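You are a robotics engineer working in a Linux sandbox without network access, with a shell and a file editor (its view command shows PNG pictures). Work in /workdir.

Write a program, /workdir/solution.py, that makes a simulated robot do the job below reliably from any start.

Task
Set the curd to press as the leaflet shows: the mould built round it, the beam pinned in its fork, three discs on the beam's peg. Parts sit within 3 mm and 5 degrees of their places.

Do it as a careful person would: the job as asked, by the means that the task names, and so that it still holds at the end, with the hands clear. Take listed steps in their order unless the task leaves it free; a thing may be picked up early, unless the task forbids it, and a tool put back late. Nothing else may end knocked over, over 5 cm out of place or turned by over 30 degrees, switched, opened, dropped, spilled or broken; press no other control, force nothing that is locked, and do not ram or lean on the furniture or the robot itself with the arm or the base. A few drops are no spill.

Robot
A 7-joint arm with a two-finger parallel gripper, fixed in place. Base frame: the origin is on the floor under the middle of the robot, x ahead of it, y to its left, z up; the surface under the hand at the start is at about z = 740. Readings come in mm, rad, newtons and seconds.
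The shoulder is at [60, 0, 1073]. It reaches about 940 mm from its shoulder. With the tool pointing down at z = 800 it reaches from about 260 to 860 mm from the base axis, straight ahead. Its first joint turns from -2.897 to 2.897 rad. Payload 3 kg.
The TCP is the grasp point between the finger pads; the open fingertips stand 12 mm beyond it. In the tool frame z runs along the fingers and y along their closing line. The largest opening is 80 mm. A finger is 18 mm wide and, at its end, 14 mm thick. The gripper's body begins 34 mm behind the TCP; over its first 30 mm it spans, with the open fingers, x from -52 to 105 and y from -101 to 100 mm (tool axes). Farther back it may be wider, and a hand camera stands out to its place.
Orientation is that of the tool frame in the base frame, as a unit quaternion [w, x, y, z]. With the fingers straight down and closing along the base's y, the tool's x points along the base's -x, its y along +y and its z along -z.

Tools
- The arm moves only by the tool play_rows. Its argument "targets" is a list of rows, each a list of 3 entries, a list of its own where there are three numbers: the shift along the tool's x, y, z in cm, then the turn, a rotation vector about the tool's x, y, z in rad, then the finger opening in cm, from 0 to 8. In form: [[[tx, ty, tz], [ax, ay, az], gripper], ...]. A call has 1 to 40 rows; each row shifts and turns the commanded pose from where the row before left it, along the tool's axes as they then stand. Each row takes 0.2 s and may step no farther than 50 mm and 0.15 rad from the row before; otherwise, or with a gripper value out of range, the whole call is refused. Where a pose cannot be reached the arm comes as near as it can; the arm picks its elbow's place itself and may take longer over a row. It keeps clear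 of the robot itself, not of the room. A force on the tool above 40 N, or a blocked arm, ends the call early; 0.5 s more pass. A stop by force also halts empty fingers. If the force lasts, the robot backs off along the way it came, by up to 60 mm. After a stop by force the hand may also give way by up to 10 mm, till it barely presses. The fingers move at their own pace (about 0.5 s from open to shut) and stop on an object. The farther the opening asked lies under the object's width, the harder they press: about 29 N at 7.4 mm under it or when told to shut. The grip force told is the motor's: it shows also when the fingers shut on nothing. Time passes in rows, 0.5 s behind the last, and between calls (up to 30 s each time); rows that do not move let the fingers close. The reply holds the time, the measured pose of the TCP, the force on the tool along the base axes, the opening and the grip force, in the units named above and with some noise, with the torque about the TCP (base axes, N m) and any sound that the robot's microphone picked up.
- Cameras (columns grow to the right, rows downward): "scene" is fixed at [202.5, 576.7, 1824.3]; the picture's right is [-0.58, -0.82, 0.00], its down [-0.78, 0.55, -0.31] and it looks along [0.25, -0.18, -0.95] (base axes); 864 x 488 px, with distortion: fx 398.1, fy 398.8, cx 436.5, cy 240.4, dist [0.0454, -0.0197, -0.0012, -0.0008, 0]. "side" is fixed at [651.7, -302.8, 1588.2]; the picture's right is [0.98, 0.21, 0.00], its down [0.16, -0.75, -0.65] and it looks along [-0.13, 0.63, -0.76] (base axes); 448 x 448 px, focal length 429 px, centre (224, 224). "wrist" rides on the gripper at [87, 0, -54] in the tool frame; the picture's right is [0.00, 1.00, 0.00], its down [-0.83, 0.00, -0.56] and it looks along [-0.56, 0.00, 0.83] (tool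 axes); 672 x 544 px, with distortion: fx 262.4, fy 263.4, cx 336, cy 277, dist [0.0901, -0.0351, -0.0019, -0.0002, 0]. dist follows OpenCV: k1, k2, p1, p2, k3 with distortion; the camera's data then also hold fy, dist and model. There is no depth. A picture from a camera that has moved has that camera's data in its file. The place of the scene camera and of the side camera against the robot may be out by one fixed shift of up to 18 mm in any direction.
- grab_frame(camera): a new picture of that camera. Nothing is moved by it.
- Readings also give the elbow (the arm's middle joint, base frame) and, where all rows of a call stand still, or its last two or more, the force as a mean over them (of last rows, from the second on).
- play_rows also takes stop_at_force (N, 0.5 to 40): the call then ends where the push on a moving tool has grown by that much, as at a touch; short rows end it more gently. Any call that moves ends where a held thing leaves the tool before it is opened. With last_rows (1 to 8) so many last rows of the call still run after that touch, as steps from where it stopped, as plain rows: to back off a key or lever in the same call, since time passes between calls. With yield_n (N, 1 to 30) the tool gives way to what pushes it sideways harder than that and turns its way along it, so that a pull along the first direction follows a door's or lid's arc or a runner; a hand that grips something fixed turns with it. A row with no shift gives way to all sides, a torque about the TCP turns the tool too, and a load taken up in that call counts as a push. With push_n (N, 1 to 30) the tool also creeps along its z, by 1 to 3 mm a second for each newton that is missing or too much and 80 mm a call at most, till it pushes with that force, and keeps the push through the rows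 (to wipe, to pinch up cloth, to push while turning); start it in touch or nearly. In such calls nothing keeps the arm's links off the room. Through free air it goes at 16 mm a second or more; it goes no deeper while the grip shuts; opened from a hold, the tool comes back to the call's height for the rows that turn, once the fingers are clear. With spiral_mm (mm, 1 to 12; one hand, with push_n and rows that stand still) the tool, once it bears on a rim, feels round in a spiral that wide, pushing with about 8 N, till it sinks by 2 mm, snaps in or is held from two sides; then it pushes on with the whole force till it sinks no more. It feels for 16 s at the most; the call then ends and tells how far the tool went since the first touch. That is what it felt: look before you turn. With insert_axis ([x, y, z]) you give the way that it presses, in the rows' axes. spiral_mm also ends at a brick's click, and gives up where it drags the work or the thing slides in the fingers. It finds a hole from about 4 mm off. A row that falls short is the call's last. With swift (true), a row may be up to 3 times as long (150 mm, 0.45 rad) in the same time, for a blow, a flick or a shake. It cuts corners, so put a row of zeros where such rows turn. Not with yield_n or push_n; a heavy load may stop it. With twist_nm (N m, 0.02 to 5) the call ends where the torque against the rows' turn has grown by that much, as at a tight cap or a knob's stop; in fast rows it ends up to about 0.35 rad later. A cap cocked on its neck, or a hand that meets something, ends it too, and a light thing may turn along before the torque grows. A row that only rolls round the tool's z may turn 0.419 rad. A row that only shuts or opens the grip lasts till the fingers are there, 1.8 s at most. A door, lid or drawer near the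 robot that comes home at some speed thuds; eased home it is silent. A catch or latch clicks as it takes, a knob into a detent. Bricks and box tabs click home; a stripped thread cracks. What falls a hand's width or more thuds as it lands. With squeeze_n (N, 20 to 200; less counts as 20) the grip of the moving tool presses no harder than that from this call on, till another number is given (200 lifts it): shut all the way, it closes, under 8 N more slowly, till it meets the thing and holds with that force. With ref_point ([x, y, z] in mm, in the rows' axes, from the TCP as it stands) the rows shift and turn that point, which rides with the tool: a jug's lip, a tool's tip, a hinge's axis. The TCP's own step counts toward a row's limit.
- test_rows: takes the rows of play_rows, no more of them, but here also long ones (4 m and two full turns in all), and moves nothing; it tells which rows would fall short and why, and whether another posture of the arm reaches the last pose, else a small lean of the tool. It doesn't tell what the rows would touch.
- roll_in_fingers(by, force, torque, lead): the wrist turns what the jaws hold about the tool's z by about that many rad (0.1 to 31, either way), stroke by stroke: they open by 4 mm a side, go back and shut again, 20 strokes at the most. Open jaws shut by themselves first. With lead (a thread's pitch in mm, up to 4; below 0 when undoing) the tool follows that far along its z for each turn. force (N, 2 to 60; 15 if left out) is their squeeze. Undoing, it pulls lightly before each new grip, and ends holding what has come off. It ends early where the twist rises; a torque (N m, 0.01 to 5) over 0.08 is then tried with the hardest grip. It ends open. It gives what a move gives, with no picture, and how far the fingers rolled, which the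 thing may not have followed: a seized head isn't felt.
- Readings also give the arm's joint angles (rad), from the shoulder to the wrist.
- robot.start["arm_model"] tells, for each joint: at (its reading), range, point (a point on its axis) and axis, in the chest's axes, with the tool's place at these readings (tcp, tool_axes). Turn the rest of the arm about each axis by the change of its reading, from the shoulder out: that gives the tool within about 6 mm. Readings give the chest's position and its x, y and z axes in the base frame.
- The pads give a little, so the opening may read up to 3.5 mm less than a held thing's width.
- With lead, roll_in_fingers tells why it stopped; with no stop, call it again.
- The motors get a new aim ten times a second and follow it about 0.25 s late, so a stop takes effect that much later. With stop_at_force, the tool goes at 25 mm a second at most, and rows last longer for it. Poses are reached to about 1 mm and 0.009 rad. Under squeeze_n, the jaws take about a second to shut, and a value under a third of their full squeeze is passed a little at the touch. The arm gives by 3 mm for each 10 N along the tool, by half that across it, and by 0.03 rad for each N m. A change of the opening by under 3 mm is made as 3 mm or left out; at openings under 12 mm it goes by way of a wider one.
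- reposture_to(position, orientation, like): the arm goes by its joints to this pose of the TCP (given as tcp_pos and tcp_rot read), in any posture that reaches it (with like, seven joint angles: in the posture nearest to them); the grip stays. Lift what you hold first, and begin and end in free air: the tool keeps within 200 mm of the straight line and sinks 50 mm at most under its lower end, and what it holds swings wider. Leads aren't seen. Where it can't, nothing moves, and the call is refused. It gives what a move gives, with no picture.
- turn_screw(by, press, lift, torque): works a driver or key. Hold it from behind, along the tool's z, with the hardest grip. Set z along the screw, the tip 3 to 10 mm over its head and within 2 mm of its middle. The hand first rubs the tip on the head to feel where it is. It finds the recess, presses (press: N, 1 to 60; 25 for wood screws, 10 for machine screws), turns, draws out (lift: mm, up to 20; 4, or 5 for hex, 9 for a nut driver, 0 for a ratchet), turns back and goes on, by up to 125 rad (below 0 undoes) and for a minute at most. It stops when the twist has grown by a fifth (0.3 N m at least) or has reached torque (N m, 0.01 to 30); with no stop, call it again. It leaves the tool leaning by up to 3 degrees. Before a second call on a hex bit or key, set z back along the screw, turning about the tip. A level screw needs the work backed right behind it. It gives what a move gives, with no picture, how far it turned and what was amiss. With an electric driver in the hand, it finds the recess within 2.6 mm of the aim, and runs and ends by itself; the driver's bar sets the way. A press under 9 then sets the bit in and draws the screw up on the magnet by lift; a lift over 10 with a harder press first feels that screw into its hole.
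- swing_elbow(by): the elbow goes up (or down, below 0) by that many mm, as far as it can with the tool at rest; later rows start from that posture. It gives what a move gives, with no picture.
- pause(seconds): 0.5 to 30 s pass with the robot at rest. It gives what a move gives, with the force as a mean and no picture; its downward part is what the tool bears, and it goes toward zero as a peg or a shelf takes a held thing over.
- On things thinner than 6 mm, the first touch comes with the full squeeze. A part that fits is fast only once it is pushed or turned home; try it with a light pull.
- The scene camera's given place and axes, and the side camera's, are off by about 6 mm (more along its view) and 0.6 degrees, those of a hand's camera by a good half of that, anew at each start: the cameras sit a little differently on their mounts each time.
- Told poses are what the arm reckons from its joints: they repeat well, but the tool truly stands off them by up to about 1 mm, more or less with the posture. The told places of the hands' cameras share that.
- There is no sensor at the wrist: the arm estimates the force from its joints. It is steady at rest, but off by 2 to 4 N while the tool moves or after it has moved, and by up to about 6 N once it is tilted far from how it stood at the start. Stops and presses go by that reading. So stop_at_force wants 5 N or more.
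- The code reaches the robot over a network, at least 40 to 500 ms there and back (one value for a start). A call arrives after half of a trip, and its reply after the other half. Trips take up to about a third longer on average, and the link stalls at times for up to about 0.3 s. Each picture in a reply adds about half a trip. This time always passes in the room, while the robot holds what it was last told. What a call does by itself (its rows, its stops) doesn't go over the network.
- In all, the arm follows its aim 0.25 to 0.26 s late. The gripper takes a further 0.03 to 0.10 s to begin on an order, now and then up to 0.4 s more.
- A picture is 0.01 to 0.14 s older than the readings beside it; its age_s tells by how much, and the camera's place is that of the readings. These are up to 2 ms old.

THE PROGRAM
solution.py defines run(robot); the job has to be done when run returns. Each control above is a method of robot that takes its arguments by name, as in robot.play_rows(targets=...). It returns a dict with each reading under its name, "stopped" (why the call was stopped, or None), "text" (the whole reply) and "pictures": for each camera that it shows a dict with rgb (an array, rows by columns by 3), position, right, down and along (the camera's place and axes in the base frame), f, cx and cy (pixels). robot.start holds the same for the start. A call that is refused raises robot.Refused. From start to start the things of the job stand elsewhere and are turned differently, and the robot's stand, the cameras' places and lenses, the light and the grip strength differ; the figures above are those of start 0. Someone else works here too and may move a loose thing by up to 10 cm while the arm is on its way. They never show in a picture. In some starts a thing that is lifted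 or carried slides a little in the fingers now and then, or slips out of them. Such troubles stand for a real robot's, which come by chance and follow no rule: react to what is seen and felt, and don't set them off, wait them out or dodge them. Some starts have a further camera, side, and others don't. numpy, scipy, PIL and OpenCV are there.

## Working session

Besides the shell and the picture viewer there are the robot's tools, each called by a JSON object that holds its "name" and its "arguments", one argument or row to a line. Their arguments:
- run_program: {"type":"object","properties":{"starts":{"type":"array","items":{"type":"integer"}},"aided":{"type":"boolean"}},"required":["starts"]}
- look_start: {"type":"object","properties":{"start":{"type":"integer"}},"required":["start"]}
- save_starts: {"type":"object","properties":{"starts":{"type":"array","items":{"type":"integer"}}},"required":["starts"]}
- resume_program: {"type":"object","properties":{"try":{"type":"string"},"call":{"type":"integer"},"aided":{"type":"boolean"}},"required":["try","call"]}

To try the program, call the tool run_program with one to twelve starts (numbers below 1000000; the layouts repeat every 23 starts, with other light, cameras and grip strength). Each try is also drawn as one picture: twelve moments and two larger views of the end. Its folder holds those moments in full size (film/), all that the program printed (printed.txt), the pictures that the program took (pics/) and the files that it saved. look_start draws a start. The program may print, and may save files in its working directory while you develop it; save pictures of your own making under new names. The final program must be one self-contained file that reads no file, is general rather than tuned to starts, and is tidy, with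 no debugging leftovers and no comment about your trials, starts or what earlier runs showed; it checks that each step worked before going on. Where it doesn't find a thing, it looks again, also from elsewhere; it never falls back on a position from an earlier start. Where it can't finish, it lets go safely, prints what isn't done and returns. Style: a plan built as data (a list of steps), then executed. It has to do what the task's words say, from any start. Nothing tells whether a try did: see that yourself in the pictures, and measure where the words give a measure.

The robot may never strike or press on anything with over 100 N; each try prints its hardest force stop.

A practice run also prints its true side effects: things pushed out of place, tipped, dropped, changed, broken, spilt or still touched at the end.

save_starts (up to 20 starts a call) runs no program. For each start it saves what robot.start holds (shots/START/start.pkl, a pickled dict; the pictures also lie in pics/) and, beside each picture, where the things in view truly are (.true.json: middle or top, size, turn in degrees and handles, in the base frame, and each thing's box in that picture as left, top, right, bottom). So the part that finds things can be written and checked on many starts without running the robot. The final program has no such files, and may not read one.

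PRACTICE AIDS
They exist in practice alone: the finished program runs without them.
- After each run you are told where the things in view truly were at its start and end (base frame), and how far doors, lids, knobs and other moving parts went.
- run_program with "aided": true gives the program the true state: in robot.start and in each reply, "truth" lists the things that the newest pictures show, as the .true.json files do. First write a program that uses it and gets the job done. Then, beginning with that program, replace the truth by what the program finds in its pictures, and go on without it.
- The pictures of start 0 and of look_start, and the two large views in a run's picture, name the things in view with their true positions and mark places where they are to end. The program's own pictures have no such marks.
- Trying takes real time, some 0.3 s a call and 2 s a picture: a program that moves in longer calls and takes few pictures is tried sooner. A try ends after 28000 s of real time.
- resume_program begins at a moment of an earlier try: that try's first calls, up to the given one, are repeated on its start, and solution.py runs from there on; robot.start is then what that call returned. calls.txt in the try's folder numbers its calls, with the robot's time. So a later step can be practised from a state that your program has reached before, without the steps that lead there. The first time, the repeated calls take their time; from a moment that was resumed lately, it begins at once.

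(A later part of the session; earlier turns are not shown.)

View /workdir/runs/017_start14/film.png

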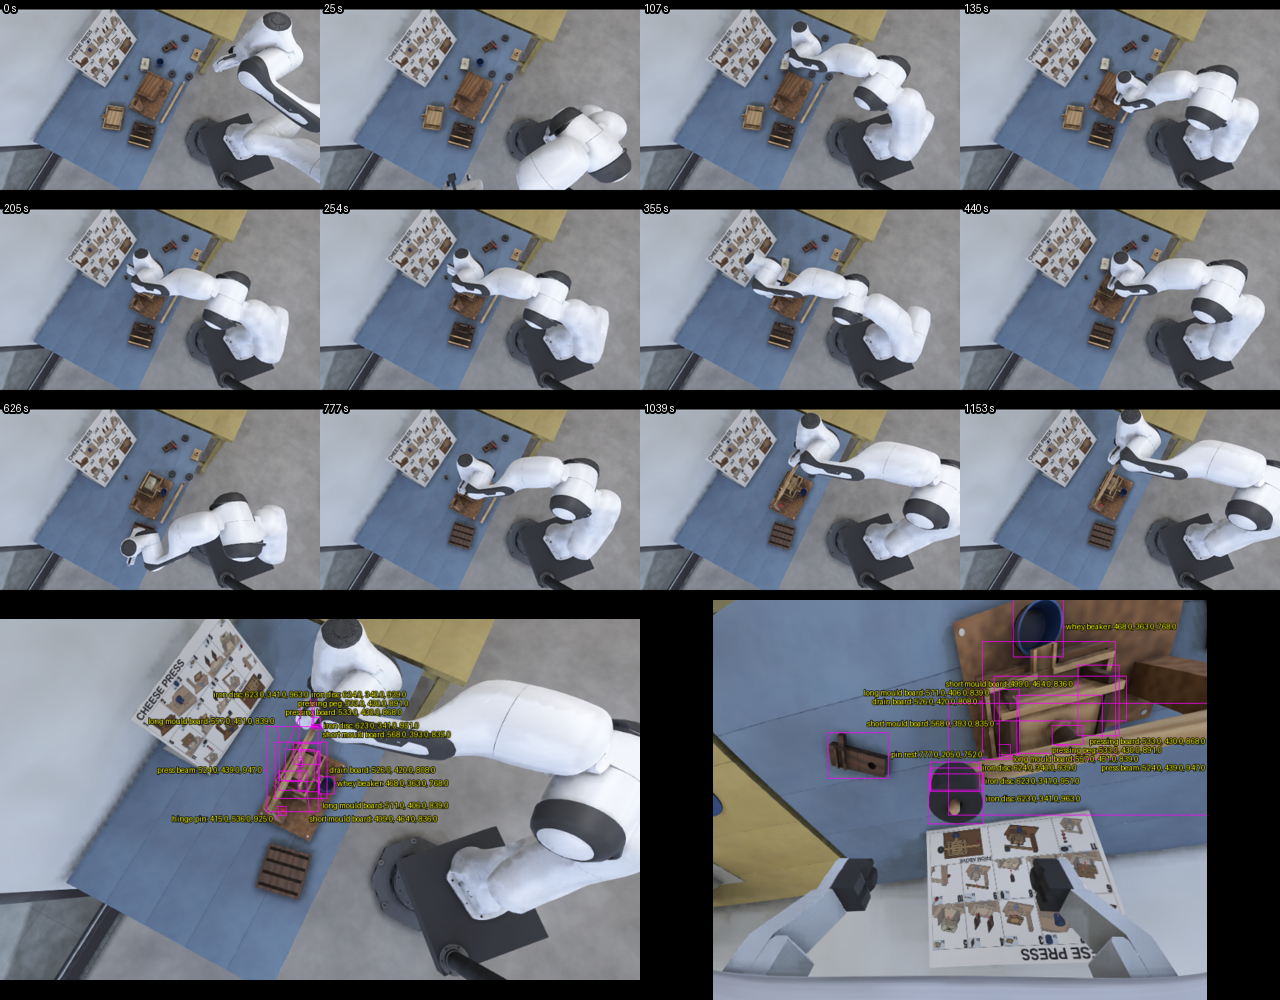

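```bash
cd /workdir; echo ==9; grep -v '^   #' runs/017_start9/log.txt | cut -c1-170 | sed -n '/STEP 1 /,$p' | head -150
```

```text
==9
STEP 1 drain board onto the plinth after call 52
 direct cost 1.8 grip [-55.    52.    27.01] lean 8 open 16.0
 >take drain board 
 >measure drain board 
 <measure [472.1 637.2 740.6 yaw 59.2 tilt 0.1] ev 0.95
 >measure drain board 
 <measure [471.9 637.1 740.8 yaw 59.2 tilt 0.2] ev 0.96
 >set_down   
    TRUTH drain board [525.0, 280.0, 821.0] -45.0 4
 check_hand 0.45 change (1.1 0.2 2.7 | -0.1 0.9 0.1) skew@tool (0.1 0.1 0.2 | 0.0 0.0 -0.0)
 check_hand 0.56 change (0.6 -0.3 0.8 | -0.1 1.2 -0.0) skew@tool (-0.1 0.1 0.1 | -0.0 0.0 -0.0)
  feel False part [-0.1 0.4 63.0 yaw -0.0 tilt 0.7]
  feel False part [-0.3 -0.8 62.5 yaw -0.3 tilt 0.3]
  feel False part [-1.3 -0.1 62.3 yaw -0.3 tilt 0.3]
  feel False part [1.3 0.6 62.3 yaw 0.1 tilt 0.1]
  feel False part [-0.0 1.7 62.3 yaw 0.1 tilt 0.2]
  feel False part [0.0 0.7 62.3 yaw 0.1 tilt 0.2]
  feel True part [0.6 -1.6 56.8 yaw 0.1 tilt 0.6]
 >let_go
 >inspect  drain board 
    TRUTH drain board [527.0, 277.0, 812.0] -45.0 3
 <inspect True score 0.58 miss (1.1 -1.1 0.5 | 0.5 0.7 0.4) inB [1.3 -0.0 56.0 yaw 0.4 tilt 0.0]
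STEP 2 short board into the inner groove after call 97
 direct cost 0.9 grip [32.    0.   56.28] lean 35 open 18.0
 >take short board 
 >measure short board 
 <measure [250.1 404.8 746.5 yaw 53.7 tilt 0.0] ev 0.93
 >measure short board 
 <measure [250.0 404.8 746.5 yaw 53.8 tilt 0.0] ev 0.84
 >set_down   
    TRUTH short mould board [501.0, 321.0, 866.0] 45.0 5
 check_hand 0.88 change (1.8 -0.1 -0.5 | 0.0 1.1 -0.1) skew@tool (1.1 -0.1 -0.1 | 0.1 0.0 -0.1)
    TRUTH short mould board [501.0, 321.0, 862.0] 46.0 4
 check_hand 0.88 change (0.1 -0.0 -0.0 | 0.0 -0.0 -0.0) skew@tool (1.1 0.2 -0.3 | 0.1 0.1 -0.1)
  feel True part [-47.1 -2.0 69.0 yaw 90.5 tilt 5.3]
  feel False part [-47.4 0.4 69.3 yaw 90.4 tilt 5.4]
  feel True part [-47.6 0.9 65.8 yaw 90.3 tilt 0.1]
  feel False part [-47.9 1.0 64.0 yaw 90.3 tilt 0.3]
 check_hand 0.83 change (-0.0 -0.0 -0.0 | 0.0 0.0 -0.0) skew@tool (1.3 -0.3 -0.3 | 0.1 0.0 -0.1)
  feel True part [-47.4 -2.1 68.8 yaw 90.4 tilt 5.3]
  feel False part [-46.8 0.7 68.4 yaw 90.3 tilt 5.3]
  feel True part [-47.6 1.0 65.3 yaw 90.5 tilt 0.2]
  feel True part [-47.6 0.9 62.5 yaw 90.5 tilt 0.2]
 >let_go
 >inspect  short board 
    TRUTH drain board [526.0, 278.0, 808.0] -45.0 0
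    TRUTH short mould board [500.0, 321.0, 835.0] 46.0 0
 <inspect True score 0.83 miss (0.3 0.1 0.5 | -0.0 0.1 0.2) inB [-47.7 -0.3 61.5 yaw 90.4 tilt 0.0]
STEP 3 short board into the outer groove after call 139
 direct cost 0.0 grip [18.  0. 53.] lean -0 open 18.0
 >take short board 
 >measure short board 
 <measure [280.8 382.1 746.6 yaw 53.8 tilt 0.0] ev 0.90
 >measure short board 
 <measure [280.8 382.2 746.6 yaw 53.7 tilt 0.0] ev 0.80
 >set_down   
    TRUTH short mould board [571.0, 252.0, 866.0] 45.0 6
 check_hand 0.62 change (0.1 -0.1 -0.0 | -0.0 -0.0 -0.1) skew@tool (0.3 -0.9 -0.5 | 0.0 0.0 0.2)
  feel True part [49.8 -1.1 67.3 yaw 90.5 tilt 5.1]
  feel False part [50.2 0.3 67.8 yaw 90.4 tilt 5.3]
  feel True part [50.2 0.6 63.5 yaw 90.2 tilt 0.2]
  feel True part [50.0 0.6 62.1 yaw 90.2 tilt 0.3]
 >let_go
 >inspect  short board 
    TRUTH short mould board [569.0, 253.0, 835.0] 45.0 0
 <inspect True score 0.83 miss (0.0 0.3 -0.0 | -0.1 -0.3 -0.3) inB [50.3 0.3 61.5 yaw 90.4 tilt 0.0]
STEP 4 curd between the boards after call 166
 direct cost 1.0 grip [ 0.    0.   37.89] lean -25 open 60.0
 >take curd 
 >measure curd 
 <measure [841.4 165.4 740.0 yaw 158.4 tilt 0.0] ev 0.93
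 >measure curd 
 <measure [841.3 165.5 740.1 yaw 158.4 tilt 0.0] ev 0.89
 >set_down   
    TRUTH curd bundle [536.0, 286.0, 900.0] 136.0 0
 check_hand 0.63 change (-0.1 -0.1 -0.1 | -0.0 -0.0 0.0) skew@tool (0.5 -0.6 -0.9 | -0.0 0.1 0.0)
  feel True part [0.4 0.0 68.1 yaw 0.0 tilt 0.1]
 >let_go
 >inspect  curd 
    TRUTH curd bundle [535.0, 287.0, 831.0] 135.0 0
 <inspect True score 0.87 miss (0.5 -0.2 0.2 | 0.2 0.6 0.3) inB [1.6 0.0 68.4 yaw 0.6 tilt 0.0]
STEP 5 long board onto the far slots after call 192
 direct cost 0.1 grip [ 0.   0.  58.5] lean -0 open 18.0
 >take long board 
 >measure long board 
 <measure [220.1 427.5 746.6 yaw 53.8 tilt 0.0] ev 0.99
 >measure long board 
 <measure [220.1 427.4 746.6 yaw 53.8 tilt 0.0] ev 0.99
 >set_down   
    TRUTH long mould board [560.0, 308.0, 910.0] -44.0 4
 check_hand 0.67 change (0.1 -0.1 0.0 | -0.0 -0.0 -0.0) skew@tool (0.2 -1.9 -0.5 | 0.2 -0.1 0.2)
    TRUTH long mould board [560.0, 310.0, 908.0] -44.0 4
 check_hand 0.66 change (0.1 -0.0 0.0 | -0.0 -0.0 -0.0) skew@tool (0.0 -1.9 -0.7 | 0.2 -0.1 0.2)
  feel True part [3.2 31.6 118.3 yaw 0.1 tilt 3.6]
  feel False part [2.2 31.8 107.9 yaw 0.1 tilt 3.1]
    TRUTH short mould board [568.0, 253.0, 839.0] 45.0 5
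 check_hand 0.67 change (0.1 0.0 0.0 | 0.0 -0.0 -0.0) skew@tool (-0.5 -1.3 -0.5 | 0.2 -0.1 0.2)
  feel True part [3.8 32.0 119.5 yaw 0.2 tilt 3.3]
  feel False part [2.3 32.1 108.0 yaw 0.2 tilt 3.2]
    TRUTH short mould board [499.0, 323.0, 835.0] 45.0 0
 check_hand 0.71 change (0.2 0.0 0.0 | -0.0 -0.0 -0.0) skew@tool (-0.8 -1.0 -0.4 | 0.2 -0.1 0.2)
  feel False part [3.3 31.2 123.3 yaw 0.1 tilt 3.4]
  feel False part [2.9 30.5 124.9 yaw -0.0 tilt 3.5]
  feel False part [3.0 32.2 126.5 yaw 0.5 tilt 3.5]
  feel False part [4.0 30.8 126.1 yaw 0.1 tilt 2.9]
  feel False part [3.9 32.9 126.4 yaw -0.0 tilt 3.0]
  feel False part [3.8 32.0 126.4 yaw 0.3 tilt 3.1]
  feel False part [4.0 31.6 126.7 yaw 0.1 tilt 3.3]
  feel False part [3.5 32.4 126.5 yaw 0.6 tilt 3.4]
  feel False part [3.2 30.8 126.2 yaw 0.3 tilt 3.2]
  feel False part [3.4 33.2 126.7 yaw 0.2 tilt 3.5]
  feel False part [3.6 30.2 126.2 yaw 0.1 tilt 3.4]
  feel False part [3.8 33.5 126.4 yaw 0.6 tilt 3.1]
  feel False part [3.5 29.6 126.3 yaw 0.6 tilt 3.3]
  feel False part [3.7 34.4 126.3 yaw 0.5 tilt 3.0]
  feel True part [3.0 29.4 118.9 yaw 0.4 tilt 3.7]
  feel False part [1.7 30.2 108.8 yaw 0.2 tilt 2.8]
 TROUBLE the long board does not go in
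 >set_down   
    TRUTH short mould board [146.0, 692.0, 744.0] -180.0 90
    TRUTH long mould board [115.0, 612.0, 787.0] 90.0 17
 check_hand 0.39 change (-1.6 -0.1 3.6 | -0.0 -5.4 -0.1) skew@tool (0.0 0.0 0.0 | 0.0 0.0 0.0)
    TRUTH long mould board [114.0, 614.0, 787.0] 90.0 12
 check_hand 0.65 change (0.5 0.1 -1.0 | 0.0 -8.5 0.0) skew@tool (0.0 0.0 0.0 | 0.0 0.0 0.0)
    TRUTH long mould board [114.0, 619.0, 784.0] 90.0 3
 check_hand 0.69 change (0.0 0.0 -0.0 | 0.0 -0.0 0.0) skew@tool (0.0 0.0 0.0 | 0.0 0.0 0.0)
  feel False part [-522.1 -72.7 4.4 yaw 135.2 tilt 0.2]
    TRUTH long mould board [114.0, 619.0, 787.0] 90.0 3
 check_hand 0.64 change (0.0 0.0 -0.0 | 0.0 -0.0 -0.0) skew@tool (0.0 0.0 0.0 | 0.0 0.0 0.0)
  feel False part [-522.2 -72.4 4.1 yaw 135.2 tilt 0.3]
 check_hand 0.67 change (0.5 -0.0 -0.6 | -0.0 -2.9 0.0) skew@tool (0.0 0.0 0.0 | 0.0 0.0 0.0)
    TRUTH long mould board [115.0, 621.0, 783.0] 90.0 0
 check_hand 0.67 change (0.0 0.0 -0.0 | 0.0 -0.0 -0.0) skew@tool (0.0 0.0 0.0 | 0.0 0.0 0.0)
  feel False part [-522.1 -71.7 7.2 yaw 134.7 tilt 0.3]
Traceback (most recent call last):
  File "solution.py", line 1572, in insist
    if action(*args):
       ~~~~~~^^^^^^^
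  File "solution.py", line 1549, in attempt
    self.set_down(step, step.place(room.bodies) @ step.axes, move.goal)
    ~~~~~~~~~~~~~^^^^^^^^^^^^^^^^^^^^^^^^^^^^^^^^^^^^^^^^^^^^^^^^^^^^^^
  File "solution.py", line 1634, in g
    r = f(self, *a, **k)
  File "solution.py", line 1493, in set_down
    raise Trouble(f"the {room.held.kind.name} does not go in")
<run_path>.Trouble: the long board does not go in

During handling of the above exception, another exception occurred:

Traceback (most recent call last):
```

View /workdir/runs/017_start9/film.png

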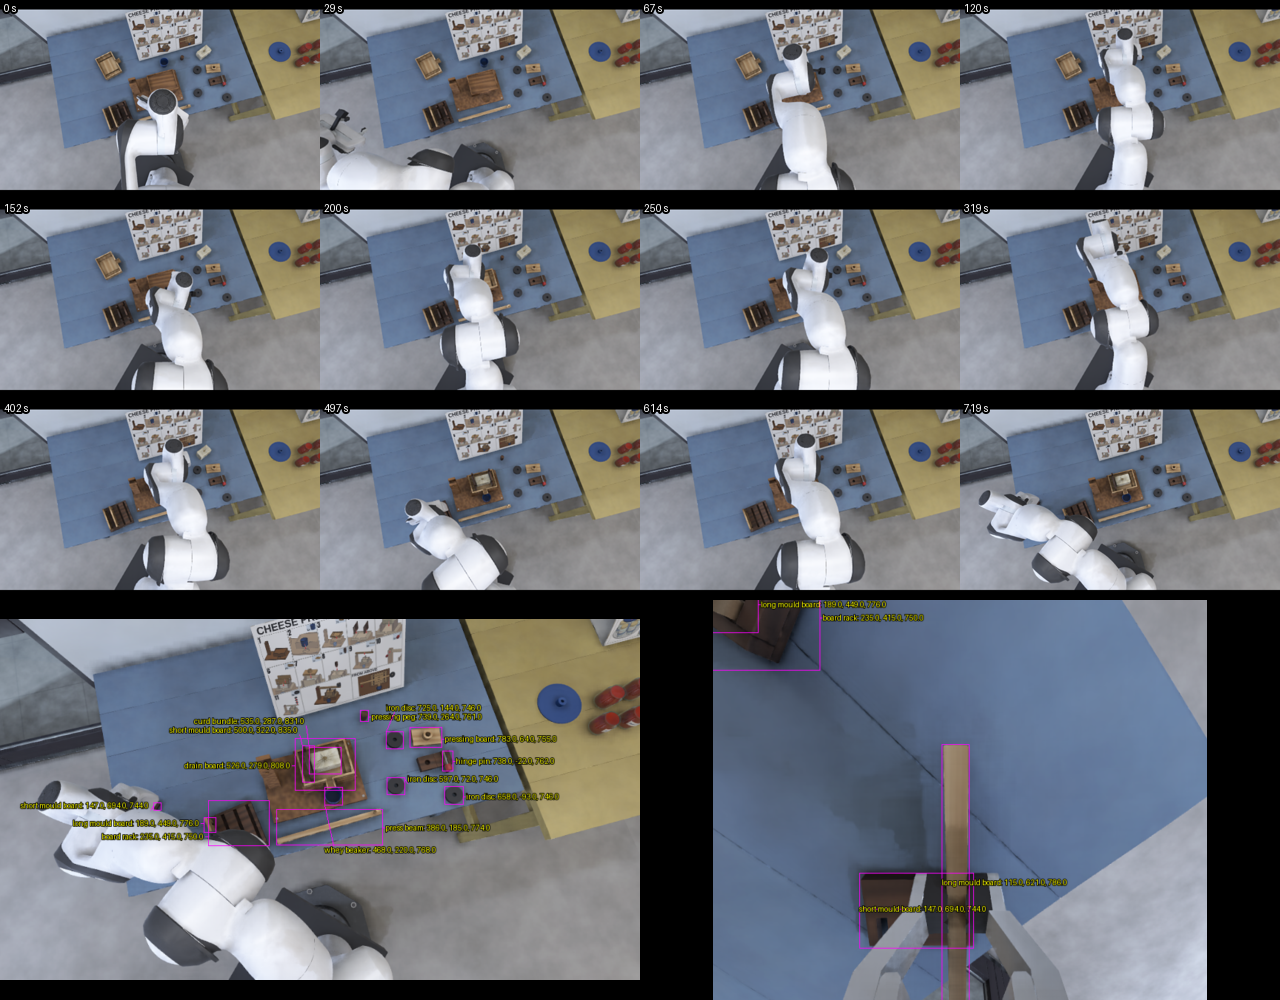

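```bash
cd /workdir; sed -n '/STEP 5 /,$p' runs/017_start9/log.txt | cut -c1-210 | sed -n '18,62p'; echo; sed -n '/STEP 5 /,$p' runs/017_start14/log.txt | cut -c1-210 | sed -n '18,52p'
```

```text
 >set_down   
   #203 t512 play 32  -> [562.1 306.2 954.6] F[-0.8  0.3 -0.6] w7.3 g44 
   #204 t514 play 2  -> [562.6 306.  939.4] F[ 0.4  0.6 -0.8] w7.3 g44 
   #205 picture 50
    TRUTH long mould board [560.0, 308.0, 910.0] -44.0 4
 check_hand 0.67 change (0.1 -0.1 0.0 | -0.0 -0.0 -0.0) skew@tool (0.2 -1.9 -0.5 | 0.2 -0.1 0.2)
   #206 t516 play 2  -> [562.7 307.9 937. ] F[ 0.  -0.2  0.5] w7.3 g44 
   #207 picture 51
    TRUTH long mould board [560.0, 310.0, 908.0] -44.0 4
 check_hand 0.66 change (0.1 -0.0 0.0 | -0.0 -0.0 -0.0) skew@tool (0.0 -1.9 -0.7 | 0.2 -0.1 0.2)
   #208 t518 play 2  -> [562.3 307.7 934.1] F[ 0.8 -0.7  0.1] w7.3 g44 
   #209 t519 play 2  -> [562.3 307.6 934.1] F[ 0.8 -0.6 -0.1] w7.3 g45 
   #210 t524 play 17 {'stop_at_force': 6.0} -> [562.3 306.8 917.8] F[-0.5  0.7 -0.1] w7.3 g44 
  feel True part [3.2 31.6 118.3 yaw 0.1 tilt 3.6]
   #211 t528 play 14 {'stop_at_force': 6.0} -> [561.3 307.9 907.4] F[ 1.2 -0.9  2.9] w7.3 g44 
  feel False part [2.2 31.8 107.9 yaw 0.1 tilt 3.1]
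   #212 t531 play 12  -> [561.  308.3 937.8] F[ 0.7  0.7 -1.5] w7.3 g44 
   #213 t532 play 2  -> [562.6 306.8 939.5] F[-0.1  0.8 -0.8] w7.3 g44 
   #214 picture 52
    TRUTH short mould board [568.0, 253.0, 839.0] 45.0 5
 check_hand 0.67 change (0.1 0.0 0.0 | 0.0 -0.0 -0.0) skew@tool (-0.5 -1.3 -0.5 | 0.2 -0.1 0.2)
   #215 t534 play 2  -> [562.8 307.2 934. ] F[ 0.2 -0.7 -0.2] w7.3 g44 
   #216 t536 play 2  -> [563.1 306.7 933.9] F[0.6 0.1 0.5] w7.3 g44 
   #217 t540 play 17 {'stop_at_force': 6.0} -> [563.3 306.3 918.8] F[0.3 0.4 0.6] w7.3 g44 
  feel True part [3.8 32.0 119.5 yaw 0.2 tilt 3.3]
   #218 t544 play 14 {'stop_at_force': 6.0} -> [562.2 307.4 907.3] F[ 0.7 -0.4  2.8] w7.3 g44 
  feel False part [2.3 32.1 108.0 yaw 0.2 tilt 3.2]
   #219 t547 play 12  -> [562.2 307.3 938.2] F[ 0.4  0.3 -1. ] w7.3 g44 
   #220 t548 play 2  -> [562.4 306.5 940. ] F[0.8 1.  0. ] w7.3 g44 
   #221 picture 53
    TRUTH short mould board [499.0, 323.0, 835.0] 45.0 0
 check_hand 0.71 change (0.2 0.0 0.0 | -0.0 -0.0 -0.0) skew@tool (-0.8 -1.0 -0.4 | 0.2 -0.1 0.2)
   #222 t551 play 2  -> [563.4 307.  936.8] F[-1.1  1.   4.2] w7.3 g44 
   #223 t552 play 2  -> [564.6 306.2 936.2] F[-0.7  0.3  9.7] w7.3 g44 
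   #224 t553 play 2  -> [563.5 306.6 933.3] F[-0.7  0.3  9.4] w7.3 g44 
   #225 t557 play 16 {'stop_at_force': 6.0} -> [563.3 306.2 922.2] F[-0.5 -0.4  3.9] w7.3 g44 stopped in row 15: F 
   #226 t560 play 5 {'stop_at_force': 6.0} -> [563.2 305.9 922.5] F[ 0.  -0.5  1.7] w7.3 g44 stopped in row 5: F 
  feel False part [3.3 31.2 123.3 yaw 0.1 tilt 3.4]
   #227 t561 play 3  -> [562.1 305.4 924.5] F[ 0.6  0.3 -0.3] w7.3 g44 
   #228 t563 play 8 {'stop_at_force': 6.0} -> [562.3 305.4 924.1] F[0.3 2.  0.2] w7.3 g44 stopped in row 5: F 
  feel False part [2.9 30.5 124.9 yaw -0.0 tilt 3.5]
   #229 t565 play 3  -> [562.7 306.4 926.6] F[ 0.   1.3 -1.7] w7.3 g44 
   #230 t566 play 9 {'stop_at_force': 6.0} -> [563.1 306.5 925.7] F[-0.4  0.2  0.1] w7.3 g44 stopped in row 3: F 
   #231 t568 play 9 {'stop_at_force': 6.0} -> [563.6 306.5 925.7] F[-1.1 -0.7  1.9] w7.3 g44 stopped in row 5: F 
  feel False part [3.0 32.2 126.5 yaw 0.5 tilt 3.5]

 >set_down   
   #241 t554 play 32  -> [560.6 447.9 951.5] F[-0.1  0.6  1. ] w7.3 g39 
   #242 t555 play 2  -> [560.5 448.2 938.9] F[-0.8  0.7  1.8] w7.3 g39 
   #243 picture 49
    TRUTH long mould board [559.0, 449.0, 910.0] -45.0 4
 check_hand 0.81 change (0.0 0.3 0.1 | 0.0 -0.0 0.0) skew@tool (1.0 1.3 -0.9 | -0.1 0.2 -0.1)
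   #244 t557 play 2  -> [558.9 446.3 936.7] F[0.2 0.1 1.5] w7.3 g39 
   #245 picture 50
    TRUTH long mould board [558.0, 448.0, 908.0] -45.0 4
 check_hand 0.80 change (0.1 -0.0 0.1 | 0.0 -0.0 -0.0) skew@tool (0.8 1.1 -0.7 | -0.2 0.2 -0.0)
   #246 t558 play 2  -> [558.8 446.5 934.1] F[-0.3  0.7  1.5] w7.3 g39 
   #247 t563 play 17 {'stop_at_force': 6.0} -> [559.5 446.1 918.2] F[-1.1  1.8  1.4] w7.3 g39 
  feel True part [3.0 32.6 118.9 yaw -0.2 tilt 3.4]
   #248 t566 play 14 {'stop_at_force': 6.0} -> [558.5 447.1 906.2] F[-0.7  0.7  2.1] w7.3 g39 
  feel False part [1.7 32.6 106.9 yaw -0.2 tilt 3.3]
   #249 t570 play 13  -> [557.7 447.4 940.1] F[ 0.2  1.6 -0.6] w7.3 g39 
   #250 t571 play 2  -> [558.4 447.  939.6] F[-0.1  1.3 -0.1] w7.3 g39 
   #251 picture 51
 check_hand 0.87 change (0.1 -0.1 0.2 | 0.0 -0.0 0.0) skew@tool (0.7 0.8 -0.4 | -0.0 0.1 -0.1)
   #252 t573 play 2  -> [560.  446.9 933.4] F[-0.4  0.7  1.9] w7.3 g39 
   #253 t574 play 2  -> [558.8 447.3 933.6] F[0.1 0.5 1.4] w7.3 g39 
   #254 t578 play 17 {'stop_at_force': 6.0} -> [560.6 446.5 918.1] F[-1.   1.1  2.5] w7.3 g39 
  feel True part [3.4 32.9 118.9 yaw -0.2 tilt 3.6]
   #255 t582 play 14 {'stop_at_force': 6.0} -> [558.8 448.4 905.9] F[-0.9  0.8  0.6] w7.3 g39 
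  feel True part [0.8 32.9 106.7 yaw -0.1 tilt 3.6]
   #256 t586 play 15 {'stop_at_force': 6.0} -> [558.8 448.2 890.8] F[-0.3  1.   2.1] w7.3 g39 
  feel True part [0.9 32.7 91.6 yaw -0.2 tilt 3.6]
   #257 t588 play 6 {'stop_at_force': 6.0} -> [556.6 449.9 886.5] F[-0.6  0.8  0.7] w7.3 g39 
  feel True part [1.6 32.7 87.2 yaw -0.2 tilt 0.2]
   #258 t593 play 22 {'stop_at_force': 6.0} -> [556.4 450.3 867.8] F[-0.3  1.2  2.7] w7.3 g39 stopped in row 22: F 
  feel True part [1.1 32.8 68.5 yaw -0.2 tilt 0.2]
 >let_go
   #259 t595 play 3  -> [556.4 450.3 867.8] F[-0.1  1.1  1.9] w18.2 g0 
   #260 t597 play 7  -> [556.1 450.1 908.2] F[-0.7  1.1 -0.1] w18.2 g0 
   #261 t599 play 3  -> [556.1 450.1 908.1] F[-0.8  1.1 -0.1] w80.1 g0 
```

```bash
cd /workdir; echo ==1; grep -v '^   #' runs/017_start1/log.txt | grep -v TRUTH | cut -c1-150 | awk '/feel False/{n++; if(n<=3||n%10==0)print; next}{n=0;print}' | grep -v '>measure\|>take\|>set_down\|>let_go\|>inspect' | head -150
```

```text
==1
 >in_the_way
 <in_the_way []
STEP 0 beaker into its recess after call 30
 direct cost 0.3 grip [ 0.    0.   40.15] lean 16 open 61.0
 <measure [499.4 402.3 740.4 yaw 15.1 tilt 0.0] ev 0.81
 <measure [499.5 402.1 740.5 yaw 15.1 tilt 0.0] ev 0.92
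 check_hand 0.89 change (0.0 0.1 0.1 | 0.0 0.0 0.0) skew@tool (-0.1 0.1 0.1 | 0.0 0.0 -0.0)
  feel True part [-0.1 -93.3 6.2 yaw 89.9 tilt 0.2]
 <inspect True score 0.94 miss (1.1 0.2 -0.0 | 0.2 -0.1 -0.1) inB [0.6 -92.6 6.0 yaw 89.9 tilt 0.0]
STEP 1 drain board onto the plinth after call 54
 direct cost 2.0 grip [55.   52.   27.01] lean 8 open 16.0
 <measure [451.8 557.6 740.4 yaw -172.2 tilt 0.0] ev 0.95
 <measure [451.8 557.6 740.5 yaw -172.2 tilt 0.1] ev 0.96
 check_hand 0.80 change (0.4 0.1 0.5 | 0.0 -0.1 0.0) skew@tool (0.1 0.2 0.1 | -0.0 -0.0 0.0)
  feel False part [0.3 -0.2 62.4 yaw 0.3 tilt 0.3]
  feel False part [-0.2 -1.3 63.1 yaw -0.1 tilt 0.2]
  feel True part [-1.7 -0.2 56.3 yaw -0.1 tilt 0.3]
 <inspect True score 0.96 miss (-0.6 0.4 0.5 | -0.1 -0.1 -0.1) inB [-0.7 -0.1 56.0 yaw -0.1 tilt 0.0]
STEP 2 short board into the inner groove after call 87
 direct cost 0.9 grip [-32.     0.    55.89] lean 25 open 18.0
 <measure [240.2 348.6 746.1 yaw -134.6 tilt 0.0] ev 0.94
 <measure [240.1 348.7 746.1 yaw -134.5 tilt 0.0] ev 0.89
 check_hand 0.90 change (0.1 0.1 -0.1 | 0.0 -0.0 0.0) skew@tool (0.3 0.3 -0.5 | -0.0 0.1 -0.0)
  feel False part [-49.1 -1.5 72.7 yaw -90.0 tilt 5.1]
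  feel False part [-49.1 -1.6 72.6 yaw -90.0 tilt 5.1]
  feel False part [-49.7 -1.9 72.6 yaw -90.0 tilt 5.1]
  feel True part [-50.4 -2.4 68.8 yaw -90.5 tilt 5.1]
  feel False part [-50.6 0.9 68.8 yaw -90.5 tilt 5.6]
  feel True part [-50.9 0.3 64.1 yaw -90.4 tilt 0.3]
  feel True part [-50.9 0.5 61.5 yaw -90.4 tilt 0.3]
 <inspect True score 0.81 miss (-0.2 -0.1 0.5 | -0.1 0.1 -0.1) inB [-49.7 -0.0 61.5 yaw -90.1 tilt 0.0]
STEP 3 short board into the outer groove after call 125
 direct cost 0.0 grip [18.    0.   54.21] lean 8 open 18.0
 <measure [267.2 321.7 746.1 yaw 45.3 tilt 0.1] ev 0.93
 <measure [267.4 321.9 746.1 yaw 45.3 tilt 0.1] ev 0.87
 check_hand 0.86 change (-0.0 0.1 -0.1 | 0.0 0.0 0.0) skew@tool (-0.2 -0.3 -1.0 | 0.2 0.1 0.0)
  feel False part [48.4 -2.0 72.4 yaw 90.0 tilt 5.0]
  feel False part [48.8 -1.8 72.0 yaw 90.0 tilt 5.0]
  feel True part [47.9 -2.2 68.6 yaw 90.0 tilt 5.0]
  feel False part [48.4 0.5 68.6 yaw 89.9 tilt 5.7]
  feel True part [47.8 0.9 65.3 yaw 90.1 tilt 0.3]
  feel True part [47.7 0.7 61.5 yaw 90.0 tilt 0.2]
 <inspect True score 0.83 miss (0.3 0.2 0.4 | -0.1 0.2 0.1) inB [48.3 -0.2 61.5 yaw 89.9 tilt 0.0]
STEP 4 curd between the boards after call 158
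 direct cost 0.1 grip [ 0.  0. 28.] lean 0 open 60.0
 <measure [802.1 83.3 739.9 yaw 124.5 tilt 0.0] ev 0.95
 <measure [802.2 83.4 739.9 yaw 124.4 tilt 0.0] ev 0.94
 check_hand 0.46 change (0.1 0.1 -0.1 | 0.0 0.0 0.0) skew@tool (-0.9 -0.3 -0.5 | 0.1 -0.1 0.0)
  feel True part [-0.3 -0.4 68.3 yaw 179.7 tilt 0.2]
 <inspect True score 0.90 miss (-0.3 -0.3 -0.2 | 0.1 0.3 -0.1) inB [-0.8 -0.6 68.4 yaw 179.8 tilt 0.0]
STEP 5 long board onto the far slots after call 183
 direct cost 0.1 grip [ 0.   0.  58.5] lean -0 open 18.0
 <measure [186.6 402.0 746.2 yaw -134.7 tilt 0.0] ev 1.00
 <measure [186.6 402.1 746.2 yaw -134.7 tilt 0.0] ev 0.97
 check_hand 0.89 change (0.2 0.1 0.0 | 0.0 -0.0 0.0) skew@tool (-1.3 -1.1 -0.5 | 0.2 -0.1 -0.1)
 check_hand 0.87 change (0.0 0.0 -0.0 | -0.0 0.0 0.0) skew@tool (-1.2 -1.0 -0.3 | 0.2 -0.1 -0.1)
  feel True part [1.6 32.1 117.7 yaw 180.0 tilt 3.5]
  feel True part [-0.1 32.2 105.2 yaw 180.0 tilt 3.5]
  feel True part [0.6 31.8 90.7 yaw 180.0 tilt 3.5]
  feel True part [0.6 31.7 87.3 yaw 179.9 tilt 0.2]
  feel True part [-0.2 32.2 69.0 yaw 179.7 tilt 0.2]
 <inspect True score 0.92 miss (0.3 -0.3 0.4 | 0.1 -0.2 -0.2) inB [-0.7 31.9 68.4 yaw 179.9 tilt 0.0]
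STEP 6 long board onto the near slots after call 217
 direct cost 0.1 grip [ 0.    0.   59.71] lean 8 open 18.0
 <measure [213.9 375.4 746.1 yaw 45.3 tilt 0.0] ev 0.99
 <measure [213.8 375.4 746.1 yaw 45.3 tilt 0.0] ev 0.90
 check_hand 0.91 change (0.2 0.1 0.0 | 0.0 -0.0 -0.0) skew@tool (-1.6 -0.2 -1.2 | 0.0 -0.3 0.1)
 check_hand 0.93 change (0.1 0.0 0.0 | -0.0 -0.0 -0.0) skew@tool (-1.5 -0.4 -0.8 | 0.0 -0.3 0.1)
  feel True part [-2.4 -32.3 119.2 yaw 0.3 tilt 3.6]
  feel True part [-0.3 -31.6 106.3 yaw 0.3 tilt 3.6]
  feel True part [0.0 -32.3 91.2 yaw 0.3 tilt 3.5]
  feel True part [-0.5 -32.8 87.4 yaw 0.1 tilt 0.3]
  feel True part [-1.0 -32.3 68.3 yaw 0.1 tilt 0.3]
 <inspect True score 0.86 miss (0.1 0.1 0.1 | 0.2 -0.4 -0.1) inB [-0.7 -32.1 68.4 yaw -0.1 tilt 0.0]
STEP 7 pressing board onto the curd after call 247
 direct cost 0.1 grip [ 0.  0. 27.] lean 0 open 38.0
 <measure [754.3 -94.4 739.7 yaw 14.7 tilt 0.0] ev 0.94
 <measure [754.4 -94.6 739.6 yaw 14.7 tilt 0.0] ev 0.83
 check_hand 0.47 change (-0.1 0.1 -0.0 | -0.0 0.0 0.0) skew@tool (-1.2 -0.3 -0.5 | 0.0 -0.1 0.0)
  feel False part [-0.9 0.8 119.9 yaw 179.8 tilt 0.2]
  feel False part [-1.0 -0.5 120.0 yaw 179.8 tilt 0.1]
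  feel False part [-1.8 0.3 119.7 yaw 179.8 tilt 0.1]
  feel False part [-0.6 1.5 119.4 yaw -179.9 tilt 0.1]
  feel False part [-0.0 -1.6 120.2 yaw -179.9 tilt 0.1]
 check_hand 0.37 change (-0.3 -0.0 -0.2 | -0.0 0.0 0.0) skew@tool (-1.5 0.4 -0.4 | 0.1 -0.0 0.0)
  feel False part [-0.5 0.5 119.8 yaw 179.8 tilt 0.1]
  feel False part [-0.5 -0.5 120.1 yaw 179.8 tilt 0.1]
  feel False part [-1.6 0.4 119.7 yaw 179.8 tilt 0.1]
  feel False part [-0.6 1.6 119.6 yaw 179.8 tilt 0.1]
  feel False part [0.3 -1.3 120.4 yaw -180.0 tilt 0.1]
 check_hand 0.35 change (0.0 -0.1 0.0 | 0.0 0.0 -0.0) skew@tool (-1.4 0.3 -0.4 | 0.1 -0.0 -0.1)
  feel False part [-0.3 0.4 119.7 yaw 180.0 tilt 0.1]
  feel False part [-0.3 -0.4 120.0 yaw 179.5 tilt 0.2]
  feel False part [-1.3 0.4 120.0 yaw 180.0 tilt 0.1]
  feel False part [-0.9 1.3 119.4 yaw 180.0 tilt 0.0]
  feel False part [0.4 -1.6 120.5 yaw 180.0 tilt 0.0]
 TROUBLE the pressing board does not go in
 check_hand 0.34 change (0.9 0.1 0.5 | 0.0 3.4 -0.0) skew@tool (0.0 0.0 0.0 | 0.0 0.0 0.0)
  feel False part [-344.5 90.1 4.6 yaw -165.0 tilt 0.1]
 check_hand 0.34 change (0.1 0.0 0.0 | 0.0 -0.0 -0.0) skew@tool (0.0 0.0 0.0 | 0.0 0.0 0.0)
  feel False part [-345.0 90.9 4.4 yaw -165.0 tilt 0.1]
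 check_hand 0.37 change (-1.6 -0.0 1.0 | -0.0 4.8 0.0) skew@tool (0.0 0.0 0.0 | 0.0 0.0 0.0)
 check_hand 0.58 change (7.2 -0.2 -1.7 | -0.0 7.5 0.0) skew@tool (0.0 0.0 0.0 | 0.0 0.0 0.0)
 check_hand 0.65 change (0.0 0.0 -0.0 | -0.0 0.0 0.0) skew@tool (0.0 0.0 0.0 | 0.0 0.0 0.0)
  feel True part [-344.4 90.1 -1.7 yaw -164.9 tilt 0.0]
 direct cost 0.0 grip [ 0.  0. 27.] lean -0 open 38.0
 <measure [354.8 521.1 739.0 yaw 150.2 tilt 0.1] ev 0.94
 <measure [354.9 521.1 739.2 yaw 150.2 tilt 0.1] ev 0.79
 check_hand 0.82 change (0.1 0.3 -0.2 | -0.0 0.0 0.0) skew@tool (-0.8 0.4 -0.4 | 0.1 0.1 -0.0)
  feel True part [-0.5 -0.1 111.8 yaw 180.0 tilt 0.1]
 <inspect True score 0.79 miss (0.1 -0.8 -0.6 | -0.1 0.2 0.2) inB [-0.1 -0.6 112.4 yaw -179.9 tilt 0.0]
STEP 8 pressing peg into its socket after call 560
 direct cost 0.2 grip [ 0.    0.   35.21] lean -8 open 31.6
 <measure [596.7 95.7 740.2 yaw 90.0 tilt 0.0] ev 0.92
 <measure [596.5 95.7 740.2 yaw 89.9 tilt 0.0] ev 0.96
 check_hand 0.64 change (-0.2 -0.0 -0.2 | -0.0 0.0 0.0) skew@tool (0.0 0.2 -1.1 | 0.0 0.1 0.0)
  feel True part [0.0 -0.2 129.0 yaw 75.0 tilt 0.3]
 <inspect True score 0.86 miss (0.8 -0.5 -0.2 | 0.6 -0.5 -0.0) inB [-0.1 -0.6 129.9 yaw 75.1 tilt 0.0]
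STEP 9 beam into the fork after call 586
 direct cost 1.2 grip [-85.     0.    18.89] lean 25 open 26.0
 <measure [367.8 122.2 740.4 yaw -43.4 tilt 0.0] ev 1.00
 <measure [367.7 122.3 740.4 yaw -43.4 tilt 0.0] ev 1.00
 check_hand 0.79 change (-0.0 0.1 0.1 | -0.0 -0.0 0.0) skew@tool (-0.0 0.0 -0.2 | -0.0 -0.1 -0.0)
  feel True part [-15.3 -0.0 192.7 yaw 0.2 tilt 0.1]
  feel True part [-15.8 0.2 173.2 yaw 0.3 tilt 0.4]
 <inspect True score 0.92 miss (-0.7 -0.1 -0.3 | 0.2 -0.4 0.0) inB [-15.6 -0.4 172.8 yaw 0.0 tilt 0.0]
STEP 10 hinge pin through fork and beam after call 610
 direct cost 0.4 grip [  0.  -14.    4.5] lean 0 open 28.8
 <measure [626.8 -65.4 761.9 yaw -68.8 tilt 0.0] ev 0.75
 <measure [626.9 -65.4 762.0 yaw -68.6 tilt 0.0] ev 0.90
 check_hand 0.50 change (-0.1 0.1 -0.0 | -0.0 0.0 -0.0) skew@tool (0.3 0.5 -1.1 | -0.2 0.1 0.1)
  feel True part [-160.4 -41.6 183.8 yaw 0.3 tilt 0.3]
  feel True part [-160.9 -19.8 183.2 yaw 0.1 tilt 0.5]
 <inspect True score 0.83 miss (-0.7 -0.2 -0.8 | -0.0 0.0 -0.4) inB [-160.2 -20.3 184.3 yaw 0.0 tilt 0.0]
STEP 11 disc 1 onto the beam's peg after call 636
 direct cost 1.1 grip [ 0.    0.   17.28] lean 35 open 63.0
 <measure [544.2 43.4 740.2 yaw -60.0 tilt 0.0] ev 0.94
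 <measure [544.2 43.3 740.3 yaw -60.0 tilt 0.0] ev 0.68
 check_hand 0.76 change (0.4 0.1 0.5 | 0.0 -0.0 0.0) skew@tool (-1.5 1.1 0.3 | -0.1 -0.2 0.1)
 check_hand 0.81 change (0.1 0.1 0.1 | -0.0 -0.0 -0.0) skew@tool (-1.6 1.4 0.3 | -0.2 -0.2 0.1)
  feel True part [124.0 1.4 194.6 yaw 60.1 tilt 0.2]
 <inspect True score 0.83 miss (0.9 0.2 -1.1 | 1.0 0.0 0.1) inB [124.4 -0.3 194.6 yaw 60.0 tilt 0.0]
STEP 12 disc 2 onto the beam's peg after call 663
 direct cost 0.5 grip [ 0.    0.   15.21] lean -8 open 63.0
 <measure [776.9 -228.6 740.0 yaw -15.0 tilt 0.0] ev 0.87
 <measure [776.8 -228.5 740.0 yaw -15.0 tilt 0.0] ev 0.81
 check_hand 0.52 change (0.4 -0.0 0.4 | -0.0 0.0 0.0) skew@tool (-2.7 0.1 0.2 | -0.0 -0.2 -0.1)
 check_hand 0.80 change (0.3 0.1 0.0 | -0.0 -0.1 0.0) skew@tool (-2.6 -0.3 0.6 | -0.0 -0.2 -0.1)
  feel True part [124.4 0.8 205.1 yaw 59.9 tilt 0.1]
 <inspect True score 0.74 miss (0.7 -0.1 -1.2 | 0.5 0.5 -0.1) inB [124.4 -0.3 206.6 yaw 60.0 tilt 0.0]
```

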